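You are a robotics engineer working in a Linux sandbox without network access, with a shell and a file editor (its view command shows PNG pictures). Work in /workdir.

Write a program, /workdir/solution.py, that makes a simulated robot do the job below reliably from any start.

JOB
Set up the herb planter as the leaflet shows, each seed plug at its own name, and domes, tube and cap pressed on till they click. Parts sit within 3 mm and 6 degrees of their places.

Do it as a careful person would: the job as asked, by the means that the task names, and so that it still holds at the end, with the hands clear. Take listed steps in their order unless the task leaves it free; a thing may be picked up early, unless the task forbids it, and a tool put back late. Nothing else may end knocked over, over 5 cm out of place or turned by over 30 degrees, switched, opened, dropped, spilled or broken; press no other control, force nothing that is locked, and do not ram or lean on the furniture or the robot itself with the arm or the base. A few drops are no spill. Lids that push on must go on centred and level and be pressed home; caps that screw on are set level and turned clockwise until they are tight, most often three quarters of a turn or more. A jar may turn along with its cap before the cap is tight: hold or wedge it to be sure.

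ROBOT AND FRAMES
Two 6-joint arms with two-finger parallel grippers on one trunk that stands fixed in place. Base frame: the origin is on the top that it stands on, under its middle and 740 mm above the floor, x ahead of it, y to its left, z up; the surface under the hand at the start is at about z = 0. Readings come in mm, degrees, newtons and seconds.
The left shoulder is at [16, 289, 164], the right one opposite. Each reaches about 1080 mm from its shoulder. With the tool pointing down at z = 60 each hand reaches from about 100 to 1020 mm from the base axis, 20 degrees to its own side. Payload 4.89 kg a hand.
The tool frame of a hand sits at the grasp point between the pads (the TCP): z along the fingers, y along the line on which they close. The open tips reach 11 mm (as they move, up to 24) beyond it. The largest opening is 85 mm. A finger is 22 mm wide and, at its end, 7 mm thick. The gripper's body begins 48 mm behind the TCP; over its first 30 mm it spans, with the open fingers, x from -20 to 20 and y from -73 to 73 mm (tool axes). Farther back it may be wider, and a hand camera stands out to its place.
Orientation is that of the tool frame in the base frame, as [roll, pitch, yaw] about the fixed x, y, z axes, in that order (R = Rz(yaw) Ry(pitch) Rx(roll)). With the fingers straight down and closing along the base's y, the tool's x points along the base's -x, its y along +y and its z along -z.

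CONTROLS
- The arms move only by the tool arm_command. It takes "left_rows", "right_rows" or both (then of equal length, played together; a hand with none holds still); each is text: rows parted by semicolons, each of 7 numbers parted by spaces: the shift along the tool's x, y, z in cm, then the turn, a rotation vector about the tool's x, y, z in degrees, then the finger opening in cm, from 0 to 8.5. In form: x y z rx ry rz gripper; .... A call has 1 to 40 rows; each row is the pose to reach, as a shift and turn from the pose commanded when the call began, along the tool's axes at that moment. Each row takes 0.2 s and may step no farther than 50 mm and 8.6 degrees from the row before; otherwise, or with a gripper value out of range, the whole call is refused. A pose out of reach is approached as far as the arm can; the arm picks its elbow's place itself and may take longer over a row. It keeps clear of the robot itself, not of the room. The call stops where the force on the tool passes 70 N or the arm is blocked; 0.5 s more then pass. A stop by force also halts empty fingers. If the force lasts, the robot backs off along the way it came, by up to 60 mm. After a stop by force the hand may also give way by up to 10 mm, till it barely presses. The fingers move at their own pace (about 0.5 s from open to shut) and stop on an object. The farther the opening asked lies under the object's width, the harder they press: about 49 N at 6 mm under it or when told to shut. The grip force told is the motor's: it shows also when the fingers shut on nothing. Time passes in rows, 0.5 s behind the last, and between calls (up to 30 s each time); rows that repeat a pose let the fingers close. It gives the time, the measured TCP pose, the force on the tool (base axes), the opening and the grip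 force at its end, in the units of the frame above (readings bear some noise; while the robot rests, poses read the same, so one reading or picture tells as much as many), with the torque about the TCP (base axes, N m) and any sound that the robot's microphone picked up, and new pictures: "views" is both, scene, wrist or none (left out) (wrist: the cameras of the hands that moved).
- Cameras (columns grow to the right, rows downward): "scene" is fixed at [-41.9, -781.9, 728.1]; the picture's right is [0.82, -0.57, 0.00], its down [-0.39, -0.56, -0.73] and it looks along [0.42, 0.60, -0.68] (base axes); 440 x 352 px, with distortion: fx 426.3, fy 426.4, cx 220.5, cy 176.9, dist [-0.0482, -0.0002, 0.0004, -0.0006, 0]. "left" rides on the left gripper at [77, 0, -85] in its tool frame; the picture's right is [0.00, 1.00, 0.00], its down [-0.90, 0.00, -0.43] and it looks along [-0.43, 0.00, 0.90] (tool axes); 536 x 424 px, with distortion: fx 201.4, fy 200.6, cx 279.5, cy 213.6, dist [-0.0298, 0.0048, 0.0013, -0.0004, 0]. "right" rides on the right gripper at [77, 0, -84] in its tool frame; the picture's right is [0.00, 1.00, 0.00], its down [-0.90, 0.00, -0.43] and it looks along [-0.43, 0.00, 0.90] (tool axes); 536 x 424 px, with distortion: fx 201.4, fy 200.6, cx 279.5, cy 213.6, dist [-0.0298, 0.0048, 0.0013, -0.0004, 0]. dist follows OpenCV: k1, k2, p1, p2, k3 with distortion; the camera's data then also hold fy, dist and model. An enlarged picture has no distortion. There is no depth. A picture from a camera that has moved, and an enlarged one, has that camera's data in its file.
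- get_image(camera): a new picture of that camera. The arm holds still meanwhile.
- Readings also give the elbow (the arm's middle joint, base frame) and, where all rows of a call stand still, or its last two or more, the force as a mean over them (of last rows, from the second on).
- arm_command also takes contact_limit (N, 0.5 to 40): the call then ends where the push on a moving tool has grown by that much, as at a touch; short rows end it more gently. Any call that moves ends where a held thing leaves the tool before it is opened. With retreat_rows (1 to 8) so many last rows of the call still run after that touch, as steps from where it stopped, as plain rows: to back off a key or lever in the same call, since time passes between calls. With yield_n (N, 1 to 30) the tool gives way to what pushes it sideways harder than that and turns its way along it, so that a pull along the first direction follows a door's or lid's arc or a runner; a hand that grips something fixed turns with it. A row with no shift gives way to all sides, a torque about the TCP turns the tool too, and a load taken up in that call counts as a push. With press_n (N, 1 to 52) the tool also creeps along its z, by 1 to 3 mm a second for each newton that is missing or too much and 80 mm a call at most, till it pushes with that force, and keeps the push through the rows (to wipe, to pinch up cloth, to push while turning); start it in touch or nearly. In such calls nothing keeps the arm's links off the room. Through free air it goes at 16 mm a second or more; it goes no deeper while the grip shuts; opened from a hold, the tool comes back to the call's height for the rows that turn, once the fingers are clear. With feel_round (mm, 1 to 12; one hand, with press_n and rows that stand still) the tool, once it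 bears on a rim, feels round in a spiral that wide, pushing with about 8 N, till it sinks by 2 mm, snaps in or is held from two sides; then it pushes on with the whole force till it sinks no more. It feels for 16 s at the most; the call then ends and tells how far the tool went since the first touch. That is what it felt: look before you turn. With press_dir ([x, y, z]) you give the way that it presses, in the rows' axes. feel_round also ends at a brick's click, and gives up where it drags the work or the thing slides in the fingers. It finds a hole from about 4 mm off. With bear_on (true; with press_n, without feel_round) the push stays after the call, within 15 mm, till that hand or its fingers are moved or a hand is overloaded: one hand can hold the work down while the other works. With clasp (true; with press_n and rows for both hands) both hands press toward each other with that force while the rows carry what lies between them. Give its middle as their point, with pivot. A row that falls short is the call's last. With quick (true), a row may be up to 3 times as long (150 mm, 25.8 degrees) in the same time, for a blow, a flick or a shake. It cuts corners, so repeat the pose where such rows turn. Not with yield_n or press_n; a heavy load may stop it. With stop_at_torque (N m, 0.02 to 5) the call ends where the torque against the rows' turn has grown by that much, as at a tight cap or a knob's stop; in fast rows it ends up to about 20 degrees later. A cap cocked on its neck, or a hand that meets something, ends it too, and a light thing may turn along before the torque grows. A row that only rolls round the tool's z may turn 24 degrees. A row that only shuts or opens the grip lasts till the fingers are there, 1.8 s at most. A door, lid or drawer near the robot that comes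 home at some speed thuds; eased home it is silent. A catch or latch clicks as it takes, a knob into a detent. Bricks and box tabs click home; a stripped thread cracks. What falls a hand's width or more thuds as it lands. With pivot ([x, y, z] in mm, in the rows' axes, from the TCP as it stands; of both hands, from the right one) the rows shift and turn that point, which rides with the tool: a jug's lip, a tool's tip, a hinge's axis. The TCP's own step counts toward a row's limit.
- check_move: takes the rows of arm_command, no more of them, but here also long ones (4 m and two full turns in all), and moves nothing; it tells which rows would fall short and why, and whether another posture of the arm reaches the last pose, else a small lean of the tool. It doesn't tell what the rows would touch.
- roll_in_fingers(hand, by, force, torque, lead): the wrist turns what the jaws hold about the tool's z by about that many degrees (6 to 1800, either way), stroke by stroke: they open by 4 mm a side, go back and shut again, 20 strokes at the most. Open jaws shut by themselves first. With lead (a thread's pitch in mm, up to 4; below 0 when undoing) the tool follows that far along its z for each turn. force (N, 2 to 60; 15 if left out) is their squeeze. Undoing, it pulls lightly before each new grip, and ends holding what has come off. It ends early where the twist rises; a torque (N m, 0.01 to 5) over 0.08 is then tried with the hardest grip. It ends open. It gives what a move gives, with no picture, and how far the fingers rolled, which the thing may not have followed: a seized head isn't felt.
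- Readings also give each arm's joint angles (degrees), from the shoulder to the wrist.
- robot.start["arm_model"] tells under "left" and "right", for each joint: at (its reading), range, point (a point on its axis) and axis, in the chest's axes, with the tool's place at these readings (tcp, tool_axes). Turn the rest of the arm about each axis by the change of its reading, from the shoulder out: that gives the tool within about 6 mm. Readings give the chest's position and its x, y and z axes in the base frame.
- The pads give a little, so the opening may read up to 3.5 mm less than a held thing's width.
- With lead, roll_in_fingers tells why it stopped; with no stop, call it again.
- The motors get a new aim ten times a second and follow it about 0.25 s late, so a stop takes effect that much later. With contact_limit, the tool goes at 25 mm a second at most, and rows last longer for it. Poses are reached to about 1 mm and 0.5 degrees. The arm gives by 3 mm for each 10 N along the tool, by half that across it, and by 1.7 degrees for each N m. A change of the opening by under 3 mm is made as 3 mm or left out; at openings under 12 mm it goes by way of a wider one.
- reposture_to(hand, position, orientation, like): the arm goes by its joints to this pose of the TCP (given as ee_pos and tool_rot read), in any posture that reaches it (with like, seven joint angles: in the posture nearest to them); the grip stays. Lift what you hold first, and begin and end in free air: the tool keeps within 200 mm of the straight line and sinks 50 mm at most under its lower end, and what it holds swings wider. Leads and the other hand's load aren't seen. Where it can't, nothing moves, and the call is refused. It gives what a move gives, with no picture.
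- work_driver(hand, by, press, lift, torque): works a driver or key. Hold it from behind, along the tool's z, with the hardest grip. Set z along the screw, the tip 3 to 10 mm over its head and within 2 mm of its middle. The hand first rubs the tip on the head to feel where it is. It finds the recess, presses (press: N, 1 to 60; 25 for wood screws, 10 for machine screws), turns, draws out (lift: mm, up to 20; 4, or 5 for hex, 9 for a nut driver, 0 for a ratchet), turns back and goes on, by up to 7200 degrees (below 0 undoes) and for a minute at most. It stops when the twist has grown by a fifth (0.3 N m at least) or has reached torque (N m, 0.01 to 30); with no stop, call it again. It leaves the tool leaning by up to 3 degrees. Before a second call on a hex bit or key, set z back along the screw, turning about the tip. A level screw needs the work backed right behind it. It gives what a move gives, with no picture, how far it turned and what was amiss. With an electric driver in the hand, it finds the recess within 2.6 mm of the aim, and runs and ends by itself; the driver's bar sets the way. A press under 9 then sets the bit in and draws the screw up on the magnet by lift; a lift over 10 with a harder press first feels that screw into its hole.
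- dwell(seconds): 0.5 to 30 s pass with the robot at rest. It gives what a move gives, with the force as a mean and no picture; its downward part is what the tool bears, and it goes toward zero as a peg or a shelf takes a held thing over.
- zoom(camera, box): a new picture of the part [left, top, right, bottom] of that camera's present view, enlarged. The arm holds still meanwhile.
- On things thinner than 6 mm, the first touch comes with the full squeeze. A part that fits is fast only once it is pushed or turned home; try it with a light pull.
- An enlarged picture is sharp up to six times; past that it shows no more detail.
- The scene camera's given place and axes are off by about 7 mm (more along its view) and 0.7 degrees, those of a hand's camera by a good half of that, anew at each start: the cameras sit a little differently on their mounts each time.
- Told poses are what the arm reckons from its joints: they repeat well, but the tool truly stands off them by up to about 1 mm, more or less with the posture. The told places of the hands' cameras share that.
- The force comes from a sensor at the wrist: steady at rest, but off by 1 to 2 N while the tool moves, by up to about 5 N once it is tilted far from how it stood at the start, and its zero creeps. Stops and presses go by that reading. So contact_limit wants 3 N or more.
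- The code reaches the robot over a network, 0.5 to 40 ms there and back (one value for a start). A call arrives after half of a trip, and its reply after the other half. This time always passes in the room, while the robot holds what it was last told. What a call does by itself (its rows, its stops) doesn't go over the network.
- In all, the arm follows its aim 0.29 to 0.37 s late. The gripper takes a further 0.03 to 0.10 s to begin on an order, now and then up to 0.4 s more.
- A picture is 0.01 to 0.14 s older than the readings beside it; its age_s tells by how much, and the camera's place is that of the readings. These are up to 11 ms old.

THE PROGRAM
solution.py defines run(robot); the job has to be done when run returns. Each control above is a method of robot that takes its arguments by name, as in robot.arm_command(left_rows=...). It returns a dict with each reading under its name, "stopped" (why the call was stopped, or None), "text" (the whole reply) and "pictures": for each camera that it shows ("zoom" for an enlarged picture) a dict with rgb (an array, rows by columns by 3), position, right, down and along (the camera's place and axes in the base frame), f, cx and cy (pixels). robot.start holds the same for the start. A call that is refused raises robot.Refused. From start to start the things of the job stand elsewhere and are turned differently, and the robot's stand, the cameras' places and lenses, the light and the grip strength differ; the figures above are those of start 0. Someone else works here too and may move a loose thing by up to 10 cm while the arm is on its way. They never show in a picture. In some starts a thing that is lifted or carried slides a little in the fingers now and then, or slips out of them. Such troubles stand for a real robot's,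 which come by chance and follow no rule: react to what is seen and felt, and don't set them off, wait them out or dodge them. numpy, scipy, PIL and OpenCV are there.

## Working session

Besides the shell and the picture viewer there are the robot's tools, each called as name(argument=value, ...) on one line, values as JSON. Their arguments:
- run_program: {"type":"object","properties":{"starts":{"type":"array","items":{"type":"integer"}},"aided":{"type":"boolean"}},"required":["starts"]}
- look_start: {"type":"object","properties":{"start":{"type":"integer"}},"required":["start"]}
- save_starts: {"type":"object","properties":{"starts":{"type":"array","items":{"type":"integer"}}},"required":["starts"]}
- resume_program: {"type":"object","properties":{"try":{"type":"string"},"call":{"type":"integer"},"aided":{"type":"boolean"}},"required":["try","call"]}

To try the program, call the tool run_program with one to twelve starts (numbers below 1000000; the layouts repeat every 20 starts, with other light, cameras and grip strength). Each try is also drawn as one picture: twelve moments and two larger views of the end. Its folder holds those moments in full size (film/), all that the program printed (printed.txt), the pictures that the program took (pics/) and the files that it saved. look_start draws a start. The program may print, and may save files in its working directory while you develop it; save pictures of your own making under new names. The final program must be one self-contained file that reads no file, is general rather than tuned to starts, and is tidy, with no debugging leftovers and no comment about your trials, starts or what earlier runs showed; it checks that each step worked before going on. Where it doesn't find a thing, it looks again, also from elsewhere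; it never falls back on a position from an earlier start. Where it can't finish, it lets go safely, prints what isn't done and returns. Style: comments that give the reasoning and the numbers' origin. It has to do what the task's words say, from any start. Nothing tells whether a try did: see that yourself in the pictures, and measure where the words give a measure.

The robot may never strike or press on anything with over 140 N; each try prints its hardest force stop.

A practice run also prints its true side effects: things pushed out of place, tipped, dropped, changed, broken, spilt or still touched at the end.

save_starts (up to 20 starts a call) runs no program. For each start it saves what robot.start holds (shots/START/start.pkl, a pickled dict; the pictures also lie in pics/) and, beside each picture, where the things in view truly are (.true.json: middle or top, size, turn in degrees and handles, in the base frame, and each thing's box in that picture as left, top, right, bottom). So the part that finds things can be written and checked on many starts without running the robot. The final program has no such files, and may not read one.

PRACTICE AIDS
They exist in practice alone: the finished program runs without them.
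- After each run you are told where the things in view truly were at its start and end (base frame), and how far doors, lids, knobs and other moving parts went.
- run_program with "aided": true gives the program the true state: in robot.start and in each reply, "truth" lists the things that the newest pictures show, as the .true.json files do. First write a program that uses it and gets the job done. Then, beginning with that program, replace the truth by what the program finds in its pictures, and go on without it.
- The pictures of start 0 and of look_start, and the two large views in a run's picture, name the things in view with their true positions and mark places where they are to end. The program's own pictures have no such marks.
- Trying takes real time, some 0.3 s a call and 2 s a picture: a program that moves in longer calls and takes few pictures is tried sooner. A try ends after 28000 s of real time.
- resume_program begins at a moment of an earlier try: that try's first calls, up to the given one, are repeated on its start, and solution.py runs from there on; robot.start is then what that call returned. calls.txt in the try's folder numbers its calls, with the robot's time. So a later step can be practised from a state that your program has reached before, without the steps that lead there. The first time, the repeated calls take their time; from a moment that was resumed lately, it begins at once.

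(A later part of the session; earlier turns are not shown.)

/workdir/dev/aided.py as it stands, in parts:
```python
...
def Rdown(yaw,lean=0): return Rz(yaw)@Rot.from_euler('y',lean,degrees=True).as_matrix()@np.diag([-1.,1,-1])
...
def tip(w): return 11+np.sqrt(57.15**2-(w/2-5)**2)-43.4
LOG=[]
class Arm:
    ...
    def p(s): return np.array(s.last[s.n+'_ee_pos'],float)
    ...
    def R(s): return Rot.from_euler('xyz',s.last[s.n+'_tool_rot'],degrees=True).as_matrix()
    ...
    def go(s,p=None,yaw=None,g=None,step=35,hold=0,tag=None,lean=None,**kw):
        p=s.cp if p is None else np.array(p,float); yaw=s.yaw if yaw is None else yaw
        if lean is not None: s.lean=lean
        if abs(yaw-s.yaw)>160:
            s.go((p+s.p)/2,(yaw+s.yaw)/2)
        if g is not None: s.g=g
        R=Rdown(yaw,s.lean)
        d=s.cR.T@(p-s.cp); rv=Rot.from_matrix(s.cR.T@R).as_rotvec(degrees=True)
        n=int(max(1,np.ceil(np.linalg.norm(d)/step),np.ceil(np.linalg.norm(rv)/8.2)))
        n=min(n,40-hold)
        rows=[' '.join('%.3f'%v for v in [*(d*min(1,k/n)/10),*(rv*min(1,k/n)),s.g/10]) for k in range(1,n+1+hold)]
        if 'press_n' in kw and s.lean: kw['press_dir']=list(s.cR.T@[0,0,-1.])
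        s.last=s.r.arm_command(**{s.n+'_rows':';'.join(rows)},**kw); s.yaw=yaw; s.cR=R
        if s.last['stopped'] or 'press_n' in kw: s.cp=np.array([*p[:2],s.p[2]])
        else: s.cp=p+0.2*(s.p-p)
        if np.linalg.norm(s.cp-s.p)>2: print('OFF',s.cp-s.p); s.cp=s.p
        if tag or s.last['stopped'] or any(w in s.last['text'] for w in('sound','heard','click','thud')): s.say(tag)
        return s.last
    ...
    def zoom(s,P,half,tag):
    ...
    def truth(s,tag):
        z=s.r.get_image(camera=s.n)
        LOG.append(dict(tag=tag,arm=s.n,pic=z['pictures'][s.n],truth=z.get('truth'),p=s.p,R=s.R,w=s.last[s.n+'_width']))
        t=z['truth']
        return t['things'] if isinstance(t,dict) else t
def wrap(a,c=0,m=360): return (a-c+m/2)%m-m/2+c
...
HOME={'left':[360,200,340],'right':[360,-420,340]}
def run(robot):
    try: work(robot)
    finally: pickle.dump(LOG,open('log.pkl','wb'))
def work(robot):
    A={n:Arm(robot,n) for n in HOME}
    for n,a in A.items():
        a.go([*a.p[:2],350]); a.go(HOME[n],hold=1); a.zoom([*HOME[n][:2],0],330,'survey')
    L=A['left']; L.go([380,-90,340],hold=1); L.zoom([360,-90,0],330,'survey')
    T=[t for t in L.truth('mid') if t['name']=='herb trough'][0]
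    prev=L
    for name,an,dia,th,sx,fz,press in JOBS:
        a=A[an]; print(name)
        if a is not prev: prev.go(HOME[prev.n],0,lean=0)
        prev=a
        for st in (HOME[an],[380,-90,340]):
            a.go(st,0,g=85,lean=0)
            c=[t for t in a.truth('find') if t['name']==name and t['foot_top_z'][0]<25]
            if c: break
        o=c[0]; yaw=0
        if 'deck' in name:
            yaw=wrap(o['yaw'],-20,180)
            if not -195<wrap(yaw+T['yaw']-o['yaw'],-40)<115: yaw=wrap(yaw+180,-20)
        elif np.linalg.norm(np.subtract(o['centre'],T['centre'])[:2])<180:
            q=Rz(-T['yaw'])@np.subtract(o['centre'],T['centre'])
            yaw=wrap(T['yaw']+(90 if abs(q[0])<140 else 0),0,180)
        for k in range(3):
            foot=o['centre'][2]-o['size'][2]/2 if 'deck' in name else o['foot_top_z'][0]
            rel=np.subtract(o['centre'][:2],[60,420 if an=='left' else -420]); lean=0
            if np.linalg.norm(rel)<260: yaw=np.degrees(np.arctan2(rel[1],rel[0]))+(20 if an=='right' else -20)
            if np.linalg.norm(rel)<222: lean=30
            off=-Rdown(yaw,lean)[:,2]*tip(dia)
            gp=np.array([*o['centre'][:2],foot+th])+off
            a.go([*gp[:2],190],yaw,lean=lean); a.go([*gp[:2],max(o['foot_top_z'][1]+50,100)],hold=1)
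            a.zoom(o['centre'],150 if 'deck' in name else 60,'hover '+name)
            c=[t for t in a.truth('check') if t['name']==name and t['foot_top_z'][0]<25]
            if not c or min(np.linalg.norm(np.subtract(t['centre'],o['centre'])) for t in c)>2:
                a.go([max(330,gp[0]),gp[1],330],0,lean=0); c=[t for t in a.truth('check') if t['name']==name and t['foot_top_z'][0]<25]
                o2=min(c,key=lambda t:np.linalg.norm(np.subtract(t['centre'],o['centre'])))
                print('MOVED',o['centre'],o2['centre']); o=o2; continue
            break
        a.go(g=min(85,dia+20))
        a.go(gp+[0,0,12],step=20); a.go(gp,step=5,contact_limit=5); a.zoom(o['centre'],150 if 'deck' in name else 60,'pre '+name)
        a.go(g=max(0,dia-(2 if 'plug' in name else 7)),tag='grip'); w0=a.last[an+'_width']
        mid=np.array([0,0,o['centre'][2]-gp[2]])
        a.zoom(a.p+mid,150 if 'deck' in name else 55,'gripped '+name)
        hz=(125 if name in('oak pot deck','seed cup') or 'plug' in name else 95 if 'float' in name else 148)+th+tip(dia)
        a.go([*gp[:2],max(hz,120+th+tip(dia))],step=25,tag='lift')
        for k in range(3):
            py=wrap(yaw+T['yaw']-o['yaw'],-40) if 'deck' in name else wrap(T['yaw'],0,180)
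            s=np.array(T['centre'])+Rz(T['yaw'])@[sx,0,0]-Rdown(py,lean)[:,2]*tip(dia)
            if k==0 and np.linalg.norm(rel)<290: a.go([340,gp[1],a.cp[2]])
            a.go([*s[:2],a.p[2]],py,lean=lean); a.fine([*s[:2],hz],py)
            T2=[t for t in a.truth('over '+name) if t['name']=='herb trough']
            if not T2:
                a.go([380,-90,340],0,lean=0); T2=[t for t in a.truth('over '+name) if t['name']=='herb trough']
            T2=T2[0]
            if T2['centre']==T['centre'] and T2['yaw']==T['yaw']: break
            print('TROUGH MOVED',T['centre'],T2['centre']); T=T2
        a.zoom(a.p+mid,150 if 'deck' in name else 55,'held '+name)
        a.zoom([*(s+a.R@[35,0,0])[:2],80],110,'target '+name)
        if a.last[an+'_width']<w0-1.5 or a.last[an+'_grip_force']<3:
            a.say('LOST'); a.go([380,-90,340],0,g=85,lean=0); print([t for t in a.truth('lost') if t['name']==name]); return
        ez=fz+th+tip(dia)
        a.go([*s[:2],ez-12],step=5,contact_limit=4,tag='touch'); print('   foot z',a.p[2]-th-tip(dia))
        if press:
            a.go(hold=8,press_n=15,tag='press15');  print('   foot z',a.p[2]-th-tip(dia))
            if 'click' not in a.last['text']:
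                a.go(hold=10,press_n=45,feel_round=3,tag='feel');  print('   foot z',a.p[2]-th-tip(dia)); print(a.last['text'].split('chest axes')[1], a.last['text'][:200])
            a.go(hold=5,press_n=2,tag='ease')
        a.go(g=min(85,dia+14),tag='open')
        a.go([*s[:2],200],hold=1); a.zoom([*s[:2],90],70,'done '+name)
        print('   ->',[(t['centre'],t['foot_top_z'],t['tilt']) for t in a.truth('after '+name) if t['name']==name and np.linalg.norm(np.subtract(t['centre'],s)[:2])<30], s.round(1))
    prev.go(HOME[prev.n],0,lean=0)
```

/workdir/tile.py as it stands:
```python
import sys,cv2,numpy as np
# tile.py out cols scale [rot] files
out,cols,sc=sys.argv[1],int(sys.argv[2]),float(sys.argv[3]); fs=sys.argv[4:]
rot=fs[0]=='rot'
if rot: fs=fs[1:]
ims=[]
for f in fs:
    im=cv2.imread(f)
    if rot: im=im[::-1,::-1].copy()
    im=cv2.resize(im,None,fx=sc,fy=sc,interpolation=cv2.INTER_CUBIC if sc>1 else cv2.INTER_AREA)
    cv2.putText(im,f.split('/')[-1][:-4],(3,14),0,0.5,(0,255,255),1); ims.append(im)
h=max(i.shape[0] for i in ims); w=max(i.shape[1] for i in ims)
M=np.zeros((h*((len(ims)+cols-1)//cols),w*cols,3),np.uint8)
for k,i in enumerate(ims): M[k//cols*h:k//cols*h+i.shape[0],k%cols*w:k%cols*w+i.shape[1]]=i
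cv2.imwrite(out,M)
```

resume_program(try="runs/007_start7", call=224, aided=true)

```text
start 7: the program ran to its end; ended at 293 s after 47 calls; force stops 1, the hardest at 76 N; side effects: none; picture: runs/008_start7/film.png
truly, at the start (base frame, mm): herb trough middle [301.0, -100.0, 40.0], turned -87.0 degrees; cork float middle [215.0, 136.0, 53.0], turned -89.0 degrees; oak pot deck middle [408.0, 220.0, 22.0], turned -89.0 degrees; seed cup middle [301.0, 303.0, 35.0], turned -89.0 degrees; basil seed plug middle [204.0, -467.0, 29.0], turned -120.0 degrees; seed cup middle [303.0, 221.0, 35.0], turned -89.0 degrees; chives seed plug middle [198.0, -273.0, 29.0], turned 168.0 degrees; seed cup middle [418.0, -78.0, 31.0], turned -165.0 degrees; thyme seed plug middle [204.0, -387.0, 29.0], turned -40.0 degrees; seed dome middle [299.0, -307.0, 22.0], turned -90.0 degrees; seed dome middle [299.0, -387.0, 22.0], turned -90.0 degrees; seed dome middle [299.0, -467.0, 22.0], turned -90.0 degrees; water level tube middle [211.0, 286.0, 32.0], turned -89.0 degrees; filler cap middle [399.0, -387.0, 13.0], turned -90.0 degrees; herb planter leaflet middle [585.0, -90.0, 133.0], turned -90.0 degrees; second herb planter tray middle [299.0, -387.0, 6.0], turned -90.0 degrees
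truly, at the end (base frame, mm): herb trough middle [301.0, -100.0, 40.0], turned -87.0 degrees; cork float middle [306.0, -190.0, 65.0], turned -176.0 degrees; oak pot deck middle [301.0, -100.0, 76.0], turned -87.0 degrees; seed cup middle [297.0, -16.0, 71.0], turned -175.0 degrees; seed cup middle [300.0, -78.0, 71.0], turned -175.0 degrees; chives seed plug middle [302.0, -78.0, 87.0], turned 13.0 degrees; seed cup middle [304.0, -140.0, 71.0], turned 110.0 degrees; thyme seed plug middle [304.0, -141.0, 87.0], turned -160.0 degrees; seed dome middle [297.0, -16.0, 114.0], turned -177.0 degrees; seed dome middle [299.0, -387.0, 22.0], turned -90.0 degrees; seed dome middle [299.0, -467.0, 22.0], turned -90.0 degrees; water level tube middle [211.0, 286.0, 32.0], turned -89.0 degrees; filler cap middle [399.0, -387.0, 13.0], turned -90.0 degrees; blue t-shirt middle [299.0, 456.0, 39.0], its own corners (two of the hem, then the upper outer ends) [[303.0, 378.0, 7.0], [272.0, 461.0, 2.0], [398.0, 475.0, 1.0], [227.0, 399.0, 3.0]], the middle of its top edge [374.0, 516.0, 7.0], 15% lying open; first herb planter tray middle [308.0, 218.0, 8.0], turned -89.0 degrees
ch, approached as far as the arm can': "row 7 (row 7: the arm would meet the robot's body; short by 0.0 mm and 0.0 degrees)", 'hardest press of base, trunk or arm so far': '57 N', 'stops so far': '1, the hardest at 76 N'}
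[-277.          213.5          21.42284717]
OFF [-1.6  2.3  0. ]
  press15 286.8 [29.7, 23.0, 162.1] [176.6, 5.1, 83.3] F [0.2, 0.2, -0.6] w 22.5 0.1 {'right hand out of reach, approached as far as the arm can': "row 1 (row 1: the arm would meet the robot's body; short by 0.0 mm and 0.0 degrees)", 'hardest press of base, trunk or arm so far': '57 N', 'stops so far': '1, the hardest at 76 N'}
[-276.          212.9          17.32284717]
  press25 287.7 [29.1, 22.3, 161.1] [176.6, 5.1, 83.3] F [0.0, 0.0, -0.4] w 22.5 0.1 {'right hand out of reach, approached as far as the arm can': "row 1 (row 1: the arm would meet the robot's body; short by 0.0 mm and 0.0 degrees)", 'hardest press of base, trunk or arm so far': '57 N', 'stops so far': '1, the hardest at 76 N'}
[-276.6         212.2          16.32284717]
  press35 288.6 [29.1, 22.2, 161.1] [176.6, 5.1, 83.3] F [0.1, -0.1, -0.4] w 22.5 0.0 {'right hand out of reach, approached as far as the arm can': "row 1 (row 1: the arm would meet the robot's body; short by 0.0 mm and 0.0 degrees)", 'hardest press of base, trunk or arm so far': '57 N', 'stops so far': '1, the hardest at 76 N'}
[-276.6         212.1          16.32284717]
  press48 289.5 [29.1, 22.2, 161.1] [176.6, 5.1, 83.3] F [-0.1, 0.0, -0.5] w 22.5 0.1 {'right hand out of reach, approached as far as the arm can': "row 1 (row 1: the arm would meet the robot's body; short by 0.0 mm and 0.0 degrees)", 'hardest press of base, trunk or arm so far': '57 N', 'stops so far': '1, the hardest at 76 N'}
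[-276.6         212.1          16.32284717]
  ease 290.4 [29.1, 22.2, 161.1] [176.6, 5.1, 83.3] F [0.2, 0.1, -0.5] w 22.5 0.0 {'right hand out of reach, approached as far as the arm can': "row 1 (row 1: the arm would meet the robot's body; short by 0.0 mm and 0.0 degrees)", 'hardest press of base, trunk or arm so far': '57 N', 'stops so far': '1, the hardest at 76 N'}
[-276.6         212.1          16.32284717]
  open 291.5 [29.1, 22.3, 161.1] [176.6, 5.1, 83.3] F [0.2, 0.1, -0.8] w 50.4 0.2 {'hardest press of base, trunk or arm so far': '57 N', 'stops so far': '1, the hardest at 76 N'}
OFF [ 2.864 -4.912  0.8  ]
[{'name': 'filler cap', 'centre': [399.0, -387.0, 13.0], 'size': [31.0, 31.0, 17.0], 'yaw': -90.0, 'tilt': 0, 'foot_top_z': [4.0, 21.0]}]
```

```bash
cd /workdir; d=$(ls -d runs/008*); head -30 $d/printed.txt | cut -c1-260; python3 tile.py pics/a.png 3 1 rot $d/pics/*zoom.png
```

```text
  press15 242.8 [296.8, -15.6, 124.0] [-179.9, 0.1, 93.1] F [-3.2, -2.4, 15.1] w 47.7 29.1 {}
  press25 244.9 [296.4, -15.7, 117.5] [-180.0, -0.2, 93.1] F [-4.5, 0.8, 19.7] w 47.7 28.7 {'heard': 'snap'}
  press35 247.0 [296.4, -15.7, 103.2] [-179.9, -0.1, 93.1] F [-6.1, -1.1, 28.0] w 47.2 28.0 {}
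  press48 249.1 [296.4, -15.7, 103.2] [-180.0, -0.2, 93.1] F [-10.3, -5.1, 49.1] w 47.2 28.1 {}
th: 47.2
right_grip_force: 28.1
right_joint angles: [43.0, 5.4, 0.0, 122.7, 128.2, 89.8, 129.8]
right_elbow: [85.0, -388.0, 587.1]
right joints allow a turn about the tool's z of: [40.0, -300.0]
chest position: [-0.1, 0.2, 164.0]
chest axes: [[1.0, 0.0, 0.0005], [0.0, 1.0, 0.0], [-0.0005, 0.0, 1.0]]
  ease 251.0 [296.3, -16.1, 103.3] [-179.9, -0.1, 93.1] F [-1.3, 2.0, 2.9] w 47.2 27.7 {}
  open 252.5 [296.2, -16.1, 103.3] [180.0, 0.0, 93.1] F [-0.2, -0.2, -0.5] w 62.4 0.0 {}
[{'name': 'seed dome', 'centre': [297.0, -16.0, 114.0], 'size': [48.0, 48.0, 36.0], 'yaw': -177.0, 'tilt': 0, 'foot_top_z': [96.0, 133.0]}, {'name': 'seed dome', 'centre': [299.0, -387.0, 22.0], 'size': [48.0, 48.0, 36.0], 'yaw': -90.0, 'tilt': 0, 'foot_top_z'
OFF [ 111.68 -435.36   66.72]
OFF [  58.08 -660.8    66.08]
OFF [-67.72007912  33.56926812   0.        ]
  hover 258.6 [284.8, 241.9, 247.8] [177.3, -21.4, 147.2] F [7.1, -2.1, -3.4] w 43.7 0.0 {'stopped': 'stopped in row 7 (left hand): the force on the tool passed its limit at 76 N (the readings are from after the stop) (hand on the other arm); the commanded pos
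OFF [ -54.33606329   27.0954145  -152.270829  ]
  pre 260.2 [285.0, 241.6, 245.4] [176.9, -21.6, 147.7] F [5.3, -3.5, -3.5] w 43.7 0.4 {'left hand out of reach, approached as far as the arm can': 'row 1 (row 1: the arm would meet the other arm; short by 14.0 mm and 0.0 degrees)', 'hardest press of base, tru
  grip 261.3 [284.7, 241.1, 245.9] [177.3, -21.5, 147.9] F [4.7, -4.3, -2.0] w 15.5 0.0 {'hardest press of base, trunk or arm so far': '57 N', 'stops so far': '1, the hardest at 76 N'}
OFF [-54.09606329  27.4954145  -44.72      ]
  lift 262.2 [284.7, 241.1, 245.9] [177.3, -21.5, 147.9] F [4.7, -3.9, -1.8] w 15.5 0.2 {'left hand out of reach, approached as far as the arm can': 'row 1 (row 1: the arm would meet the other arm; short by 31.0 mm and 0.0 degrees)', 'hardest press of base, tr
OFF [ 44.24 -32.88 -44.72]
OFF [  17.30911756 -354.5145417   -44.72      ]
  over 264.0 [284.7, 241.1, 245.9] [177.3, -21.5, 147.9] F [4.6, -4.3, -1.9] w 15.5 0.7 {'left hand out of reach, approached as far as the arm can': 'row 1 (row 1: the arm would meet the other arm; short by 34.0 mm and 2.0 degrees)', 'hardest press of base, tr
OFF [  17.30911756 -354.5145417  -100.670829  ]
  touch 264.9 [284.7, 241.1, 245.9] [177.3, -21.5, 147.9] F [4.4, -4.1, -2.0] w 15.5 0.0 {'left hand out of reach, approached as far as the arm can': 'row 1 (row 1: the arm would meet the other arm; short by 12.0 mm and 0.0 degrees)', 'hardest press of base, t
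[-21.63639695 443.14317713 120.83853625]
  press8 265.8 [284.7, 241.1, 245.9] [177.3, -21.5, 147.9] F [4.6, -4.2, -1.9] w 15.5 0.0 {'left hand out of reach, approached as far as the arm can': "row 1 (row 1: the arm would meet the robot's body; short by 0.0 mm and 0.0 degrees)", 'hardest press of base
```

View /workdir/pics/a.png

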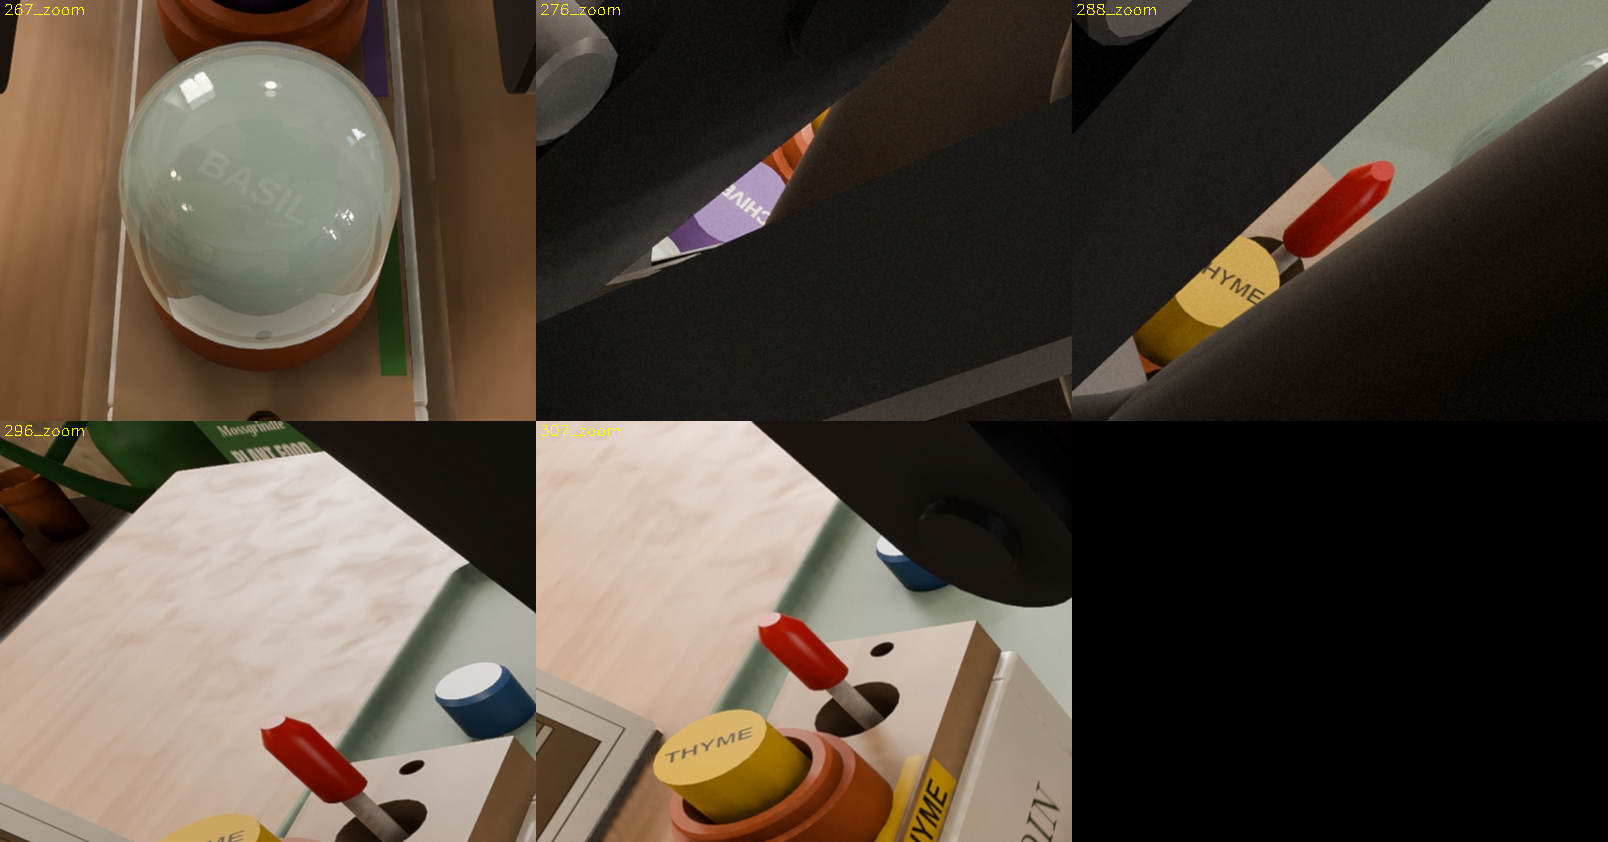

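```bash
cd /workdir; python3 - <<'E'
s=open('dev/aided.py').read()
s=s.replace("print('OFF',s.cp-s.p); s.cp=s.p","print('OFF',s.cp-s.p); assert np.linalg.norm(s.cp-s.p)<25; s.cp=s.p")
open('dev/aided.py','w').write(s)
s=s[:s.index('def run(robot)')]+'''
def toppress(a,xy,ztop,yaw):
    a.go([*a.cp[:2],ztop+24+15]); a.go([*xy,ztop+24+12],yaw,g=0,lean=0,hold=2)
    a.go([*xy,ztop+24-5],step=4,contact_limit=4,tag='top touch')
    for f in (10,20,30,40,50):
        a.go(hold=4,press_n=f,tag='press%d'%f)
        if 'heard' in a.last: break
    a.go([*xy,ztop+24+60],g=85,tag='up')
def run(robot):
    a=Arm(robot,'right'); a.yaw=-87; a.g=41; a.cR=Rdown(-87)
    a.go(g=62,tag='open'); toppress(a,[296.6,-16.1],133,-87)
    print([t for t in a.truth('x') if 'dome' in t['name']][0])
    a.zoom([297,-16,100],50,'x')
    a.go([400,-420,300],0); a.go([330,-700,300],-30)
    L=Arm(robot,'left'); L.cR=Rdown(0); a=L
    yaw=-60; lean=30; th=30; dia=24
    gp=np.array([211,286,4+th])-Rdown(yaw,lean)[:,2]*tip(dia)
    a.go([*gp[:2],180],yaw,lean=lean,g=44,tag='hover'); a.go(gp,step=15,tag='pre'); a.go(g=0,tag='grip'); a.go([*gp[:2],190],tag='lift'); a.go([340,200,190])
    s=np.array([305.7,-189.9,74+th])-Rdown(-87,lean)[:,2]*tip(dia)
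    a.go([*s[:2],190],-87,hold=2,tag='over'); a.zoom([305.7,-189.9,120],70,'x')
    a.go(s-[0,0,5],step=5,contact_limit=4,tag='touch'); print(a.p-s)
    for f in (8,):
        a.go(hold=6,press_n=f,tag='press%d'%f); print(a.p-s)
    a.go(hold=5,press_n=2,tag='ease');  print(a.p-s)
    a.go(g=40,tag='open'); a.go(a.cp+[0,0,70]); print([t for t in a.truth('x') if 'tube' in t['name'] or 'float' in t['name']]); a.zoom([305.7,-189.9,100],50,'x')
    toppress(a,[305.7,-189.9],130,-87); print([t for t in a.truth('x') if 'tube' in t['name']])
    a.go([400,300,300],0,lean=0)
    a=Arm(robot,'right'); a.last=L.last; a.cp=a.p; a.yaw=-30; a.cR=Rdown(-30)
    th=3; dia=31
    gp=np.array([399,-387,4+th+tip(dia)])
    a.go([*gp[:2],180],0,g=55); a.go(gp,step=15,tag='pre'); a.go(g=0,tag='grip'); a.go([*gp[:2],180],tag='lift')
    s=np.array([305.7,-189.9,118+th+tip(dia)])
    a.go([*s[:2],180],93,hold=2,tag='over'); a.zoom([305.7,-189.9,140],60,'x')
    a.go(s-[0,0,5],step=5,contact_limit=4,tag='touch'); print(a.p-s)
    for f in (8,):
        a.go(hold=6,press_n=f,tag='press%d'%f); print(a.p-s)
    a.go(hold=5,press_n=2,tag='ease');  print(a.p-s)
    a.go(g=50,tag='open'); a.go(a.cp+[0,0,70]); print([t for t in a.truth('x') if 'cap' in t['name']]); a.zoom([305.7,-189.9,110],50,'x')
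    toppress(a,[305.7,-189.9],135,93); print([t for t in a.truth('x') if 'cap' in t['name']])
'''
open('solution.py','w').write(s)
E
```

```text
(no output)
```

resume_program(try="runs/007_start7", call=224, aided=true)

```text
start 7: the program ran to its end; ended at 331 s after 59 calls; force stops 0; side effects: none; picture: runs/009_start7/film.png
truly, at the start (base frame, mm): herb trough middle [301.0, -100.0, 40.0], turned -87.0 degrees; cork float middle [215.0, 136.0, 53.0], turned -89.0 degrees; oak pot deck middle [408.0, 220.0, 22.0], turned -89.0 degrees; seed cup middle [301.0, 303.0, 35.0], turned -89.0 degrees; basil seed plug middle [204.0, -467.0, 29.0], turned -120.0 degrees; seed cup middle [303.0, 221.0, 35.0], turned -89.0 degrees; chives seed plug middle [198.0, -273.0, 29.0], turned 168.0 degrees; seed cup middle [418.0, -78.0, 31.0], turned -165.0 degrees; thyme seed plug middle [204.0, -387.0, 29.0], turned -40.0 degrees; seed dome middle [299.0, -307.0, 22.0], turned -90.0 degrees; seed dome middle [299.0, -387.0, 22.0], turned -90.0 degrees; seed dome middle [299.0, -467.0, 22.0], turned -90.0 degrees; water level tube middle [211.0, 286.0, 32.0], turned -89.0 degrees; filler cap middle [399.0, -387.0, 13.0], turned -90.0 degrees; herb planter leaflet middle [585.0, -90.0, 133.0], turned -90.0 degrees; second herb planter tray middle [299.0, -387.0, 6.0], turned -90.0 degrees
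truly, at the end (base frame, mm): herb trough middle [301.0, -100.0, 40.0], turned -87.0 degrees; cork float middle [308.0, -187.0, 66.0], turned -177.0 degrees; oak pot deck middle [301.0, -99.0, 76.0], turned -87.0 degrees; seed cup middle [296.0, -15.0, 71.0], turned -173.0 degrees; seed cup middle [299.0, -78.0, 71.0], turned -175.0 degrees; chives seed plug middle [298.0, -78.0, 87.0], turned -3.0 degrees; seed cup middle [304.0, -139.0, 71.0], turned 108.0 degrees; thyme seed plug middle [305.0, -139.0, 87.0], turned -163.0 degrees; seed dome middle [296.0, -15.0, 115.0], turned -175.0 degrees; seed dome middle [299.0, -387.0, 22.0], turned -90.0 degrees; seed dome middle [299.0, -467.0, 22.0], turned -90.0 degrees; water level tube middle [311.0, -182.0, 105.0], turned -123.0 degrees; filler cap middle [288.0, -301.0, 13.0], turned -4.0 degrees; second herb planter tray middle [299.0, -387.0, 6.0], turned -90.0 degrees; herb planter leaflet middle [585.0, -90.0, 133.0], turned -90.0 degrees; blue t-shirt middle [299.0, 456.0, 39.0], its own corners (two of the hem, then the upper outer ends) [[303.0, 378.0, 7.0], [272.0, 461.0, 2.0], [398.0, 475.0, 1.0], [227.0, 399.0, 3.0]], the middle of its top edge [374.0, 516.0, 7.0], 15% lying open
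0.0 39.5 {}
  press30 288.6 [306.7, -190.2, 158.5] [179.6, -0.2, 92.9] F [-0.9, 6.1, 30.4] w 0.0 38.9 {}
  press40 290.2 [306.8, -190.3, 158.4] [179.6, -0.3, 92.9] F [-2.4, 8.1, 39.2] w 0.0 39.2 {}
  press50 291.9 [306.8, -190.4, 158.3] [179.5, -0.3, 92.9] F [-3.9, 9.5, 49.9] w 0.0 38.9 {}
OFF [ 0.64  0.16 18.64]
  up 293.0 [304.9, -190.1, 190.7] [180.0, -0.1, 92.9] F [-0.6, 0.4, 0.0] w 85.3 0.1 {}
[{'name': 'water level tube', 'centre': [311.0, -183.0, 105.0], 'size': [32.0, 32.0, 56.0], 'yaw': -121.0, 'tilt': 20, 'foot_top_z': [73.0, 137.0]}]
  pre 302.3 [398.1, -387.2, 31.1] [179.9, 0.1, 179.9] F [-0.7, 0.0, -0.6] w 55.2 0.1 {}
  grip 304.0 [398.0, -387.2, 31.1] [179.9, 0.1, 180.0] F [-0.8, -0.2, 0.1] w 30.9 48.5 {}
  lift 305.7 [398.2, -386.9, 179.4] [179.9, 0.1, 180.0] F [-0.9, -0.2, -1.2] w 30.9 49.0 {}
  over 309.2 [304.3, -190.4, 179.7] [-179.8, 0.1, -86.9] F [-0.5, -0.6, -1.0] w 30.9 49.3 {}
  touch 311.1 [304.7, -190.2, 161.0] [-179.8, 0.1, -86.9] F [0.4, 0.5, 0.2] w 30.9 48.8 {'stopped': 'stopped in row 7 (right hand): the force on the tool changed'}
[-1.         -0.3        16.22284717]
  press8 313.2 [305.7, -189.7, 160.5] [-179.6, 0.4, -86.9] F [-0.1, 1.7, 7.0] w 30.9 49.0 {}
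[ 0.          0.2        15.72284717]
  ease 315.1 [305.4, -190.1, 160.7] [-179.7, 0.2, -86.9] F [-0.1, 0.6, 2.9] w 30.9 49.2 {}
[-0.3        -0.2        15.92284717]
  open 316.2 [305.5, -190.1, 159.8] [179.9, -0.2, -86.9] F [-0.5, 0.0, -0.7] w 49.6 0.0 {}
[{'name': 'filler cap', 'centre': [288.0, -301.0, 13.0], 'size': [31.0, 31.0, 17.0], 'yaw': -4.0, 'tilt': 180, 'foot_top_z': [4.0, 21.0]}]
  top touch 321.4 [305.3, -189.8, 158.7] [179.9, -0.1, -86.9] F [-0.3, 0.0, 1.0] w 0.0 39.2 {'stopped': 'stopped in row 5 (right hand): the force on the tool changed'}
  press10 323.1 [305.4, -189.6, 158.2] [180.0, 0.0, -86.9] F [-2.3, -0.9, 10.1] w 0.0 39.3 {}
  press20 324.8 [305.8, -189.6, 157.8] [-179.8, 0.2, -86.9] F [-3.0, -0.2, 17.8] w 0.0 39.0 {}
  press30 326.5 [306.1, -189.4, 157.4] [-179.7, 0.4, -86.8] F [-5.9, -1.7, 30.9] w 0.0 39.5 {}
  press40 328.2 [306.3, -189.0, 157.3] [-179.7, 0.6, -86.8] F [-7.9, -1.9, 38.8] w 0.0 39.3 {}
  press50 329.9 [306.4, -189.1, 157.1] [-179.5, 0.9, -86.8] F [-9.3, -1.7, 49.3] w 0.0 39.6 {}
OFF [ 0.24  0.08 15.6 ]
  up 331.0 [305.4, -190.0, 199.5] [180.0, -0.2, -86.8] F [-0.3, 0.1, -1.0] w 85.3 0.1 {}
[{'name': 'filler cap', 'centre': [288.0, -301.0, 13.0], 'size': [31.0, 31.0, 17.0], 'yaw': -4.0, 'tilt': 180, 'foot_top_z': [4.0, 21.0]}]
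```

```bash
cd /workdir; d=$(ls -d runs/009*); head -22 $d/printed.txt | cut -c1-330; python3 tile.py pics/a.png 3 1 rot $d/pics/*zoom.png
```

```text
  open 241.8 [296.7, -15.9, 124.2] [-179.9, 0.2, 93.1] F [-0.3, -0.1, -0.4] w 62.4 0.1 {}
  top touch 245.9 [296.4, -16.2, 157.5] [180.0, 0.0, 93.1] F [-0.2, 0.0, 0.6] w 0.0 38.8 {'stopped': 'stopped in row 5 (right hand): the force on the tool changed'}
  press10 247.6 [296.7, -15.9, 157.2] [180.0, 0.0, 93.1] F [-2.3, -1.6, 10.2] w 0.0 38.7 {}
  press20 249.3 [296.3, -16.1, 156.3] [179.9, 0.0, 93.1] F [-3.4, -3.7, 20.4] w 0.0 39.1 {'heard': 'snap'}
OFF [0.24 0.08 6.4 ]
  up 251.1 [296.3, -16.2, 209.0] [-179.9, 0.1, 93.1] F [-0.3, -0.2, -1.0] w 85.3 0.1 {}
{'name': 'seed dome', 'centre': [296.0, -15.0, 114.0], 'size': [48.0, 48.0, 36.0], 'yaw': -174.0, 'tilt': 0, 'foot_top_z': [96.0, 133.0]}
  hover 259.4 [217.9, 276.2, 179.6] [179.9, -30.1, 119.7] F [0.4, -0.2, 1.1] w 43.7 0.2 {}
  pre 261.9 [217.7, 276.1, 54.7] [179.9, -30.2, 119.7] F [0.2, -0.6, 1.3] w 43.7 0.0 {}
  grip 263.0 [217.8, 276.2, 54.6] [179.9, -30.1, 119.7] F [0.5, -0.5, 1.2] w 23.5 49.2 {}
  lift 264.5 [217.7, 276.2, 189.4] [179.9, -30.1, 119.7] F [0.6, -0.5, 0.4] w 23.5 49.0 {}
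  over 269.7 [304.5, -202.2, 189.9] [-179.9, -30.0, 92.7] F [1.3, 0.2, -0.2] w 23.5 49.3 {}
  touch 273.0 [305.0, -201.8, 132.2] [-179.9, -30.0, 92.7] F [0.6, -0.5, 3.1] w 23.5 48.8 {'stopped': 'stopped in row 14 (left hand): the force on the tool changed'}
[-1.33639695  0.24317713  7.13853625]
  press8 275.1 [304.9, -201.9, 132.2] [-179.9, -30.0, 92.7] F [0.3, 0.6, 6.8] w 23.5 49.1 {}
[-1.43639695  0.14317713  7.13853625]
  ease 277.0 [304.9, -201.9, 132.2] [-179.9, -30.0, 92.7] F [0.6, -0.2, 1.6] w 23.5 48.9 {}
[-1.43639695  0.14317713  7.13853625]
  open 278.1 [304.9, -201.9, 132.1] [-179.9, -30.0, 92.7] F [0.8, -0.3, 1.2] w 40.3 0.0 {}
OFF [ 0.83929405 -0.25163336  8.624     ]
[{'name': 'cork float', 'centre': [307.0, -187.0, 66.0], 'size': [30.0, 30.0, 98.0], 'yaw': -176.0, 'tilt': 4, 'foot_top_z': [15.0, 116.0]}, {'name': 'water level tube', 'centre': [310.0, -183.0, 105.0], 'size': [32.0, 32.0, 56.0], 'yaw': -122.0, 'tilt': 19, 'foot_top_z': [74.0, 137.0]}]
  top touch 283.4 [305.9, -190.3, 159.4] [-179.9, -0.1, 92.9] F [-0.3, -0.3, 1.4] w 0.0 36.4 {'stopped': 'stopped in row 4 (left hand): the force on the tool changed '}
```

View /workdir/pics/a.png

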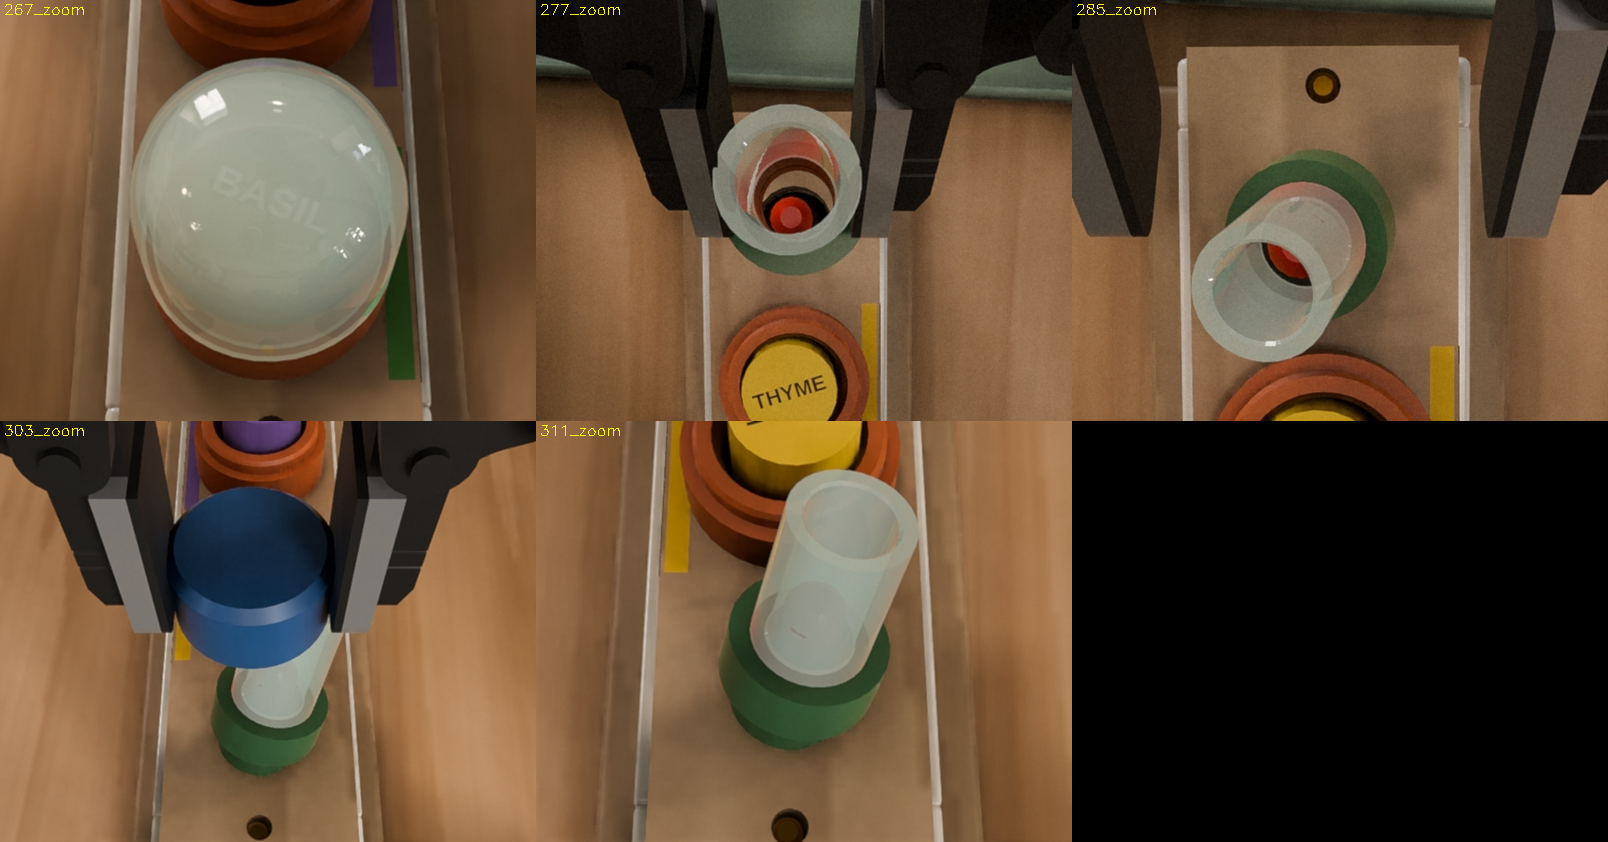

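```bash
cd /workdir; python3 - <<'E'
s=open('dev/aided.py').read()
s=s.replace("if np.linalg.norm(rel)<260: yaw","if np.linalg.norm(rel)<275: yaw").replace("if np.linalg.norm(rel)<222: lean=30","if np.linalg.norm(rel)<275: lean=np.clip(np.degrees(np.arcsin((290-np.linalg.norm(rel))/266)),12,33)")
s=s.replace("if a is not prev: prev.go(HOME[prev.n],0,lean=0)","if a is not prev: prev.go([420,prev.cp[1],300]); prev.go(PARK[prev.n],0,lean=0)")
s=s.replace("def run(robot)","PARK={'left':[400,600,340],'right':[400,-620,340]}\ndef run(robot)")
s=s.replace("    L=A['left']; L.go","    A['right'].go(PARK['right']); L=A['left']; L.go")
s=s.replace("a.go(g=max(0,dia-(2 if 'plug' in name else 7))","a.go(g=max(0,dia-(3 if 'plug' in name else 8 if 'dome' in name else 13))")
s=s.replace("wrap(T['yaw'],0,180)\n","wrap(T['yaw'],-55 if an=='left' else 55,180)\n")
a=s.index("        if press:"); b=s.index("        a.go([*s[:2],200],hold=1)")
s=s[:a]+'''        fzf=lambda: round(a.p[2]-th-off[2],1)
        print('   foot',fzf()); snap=False
        if press:
            a.go(hold=4,press_n=8,tag='press8');  print('   foot',fzf()); snap='heard' in a.last
            if fzf()>{96:99,73:80,117:128}[fz] and not snap:
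                a.go(hold=3,press_n=10,feel_round=3,tag='feel');  print('   foot',fzf()); snap='heard' in a.last
            if not snap:
                a.go(hold=4,press_n=15,tag='press15');  print('   foot',fzf()); snap='heard' in a.last
            a.go(hold=3,press_n=2,tag='ease')
        a.go(g=min(85,dia+14),tag='open')
        if press:
            xy=(a.p-(-a.cR[:,2]*tip(dia)))[:2]; top={96:134,73:134,117:140}[fz]
            a.go([*a.cp[:2],185]); a.cp=a.p; a.go([*xy,top+40],g=0,lean=0,hold=2)
            a.go([*xy,top+10],step=4,contact_limit=4,tag='top touch')
            for f in (10,20,30,40,50):
                if snap: break
                a.go(hold=4,press_n=f,tag='press%d'%f); snap='heard' in a.last
            a.go(hold=3,press_n=2,tag='ease')
            a.go([*xy,200],g=85); a.cp=a.p
'''+s[b:]
s=s.replace("; print('   foot z',a.p[2]-th-tip(dia))","").replace("ez=fz+th+tip(dia)","ez=fz+th+off[2]")
s=s.replace("if a.last[an+'_width']<w0-1.5 or a.last[an+'_grip_force']<3:","print('   in hand',[(np.round(a.R.T@(t['centre']-a.p)-Rdown(yaw,lean).T@(o['centre']-gp),1),t['tilt']) for t in LOG[-1]['truth'] if t['name']==name and t['centre'][2]>120])\n        if a.last[an+'_width']<w0-4.5 or a.last[an+'_grip_force']<3:")
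s=s.replace("if tag or s.last['stopped']","if tag or 'heard' in s.last or s.last['stopped']")
open('dev/aided.py','w').write(s)
E
cp dev/aided.py solution.py
```

```text
(no output)
```

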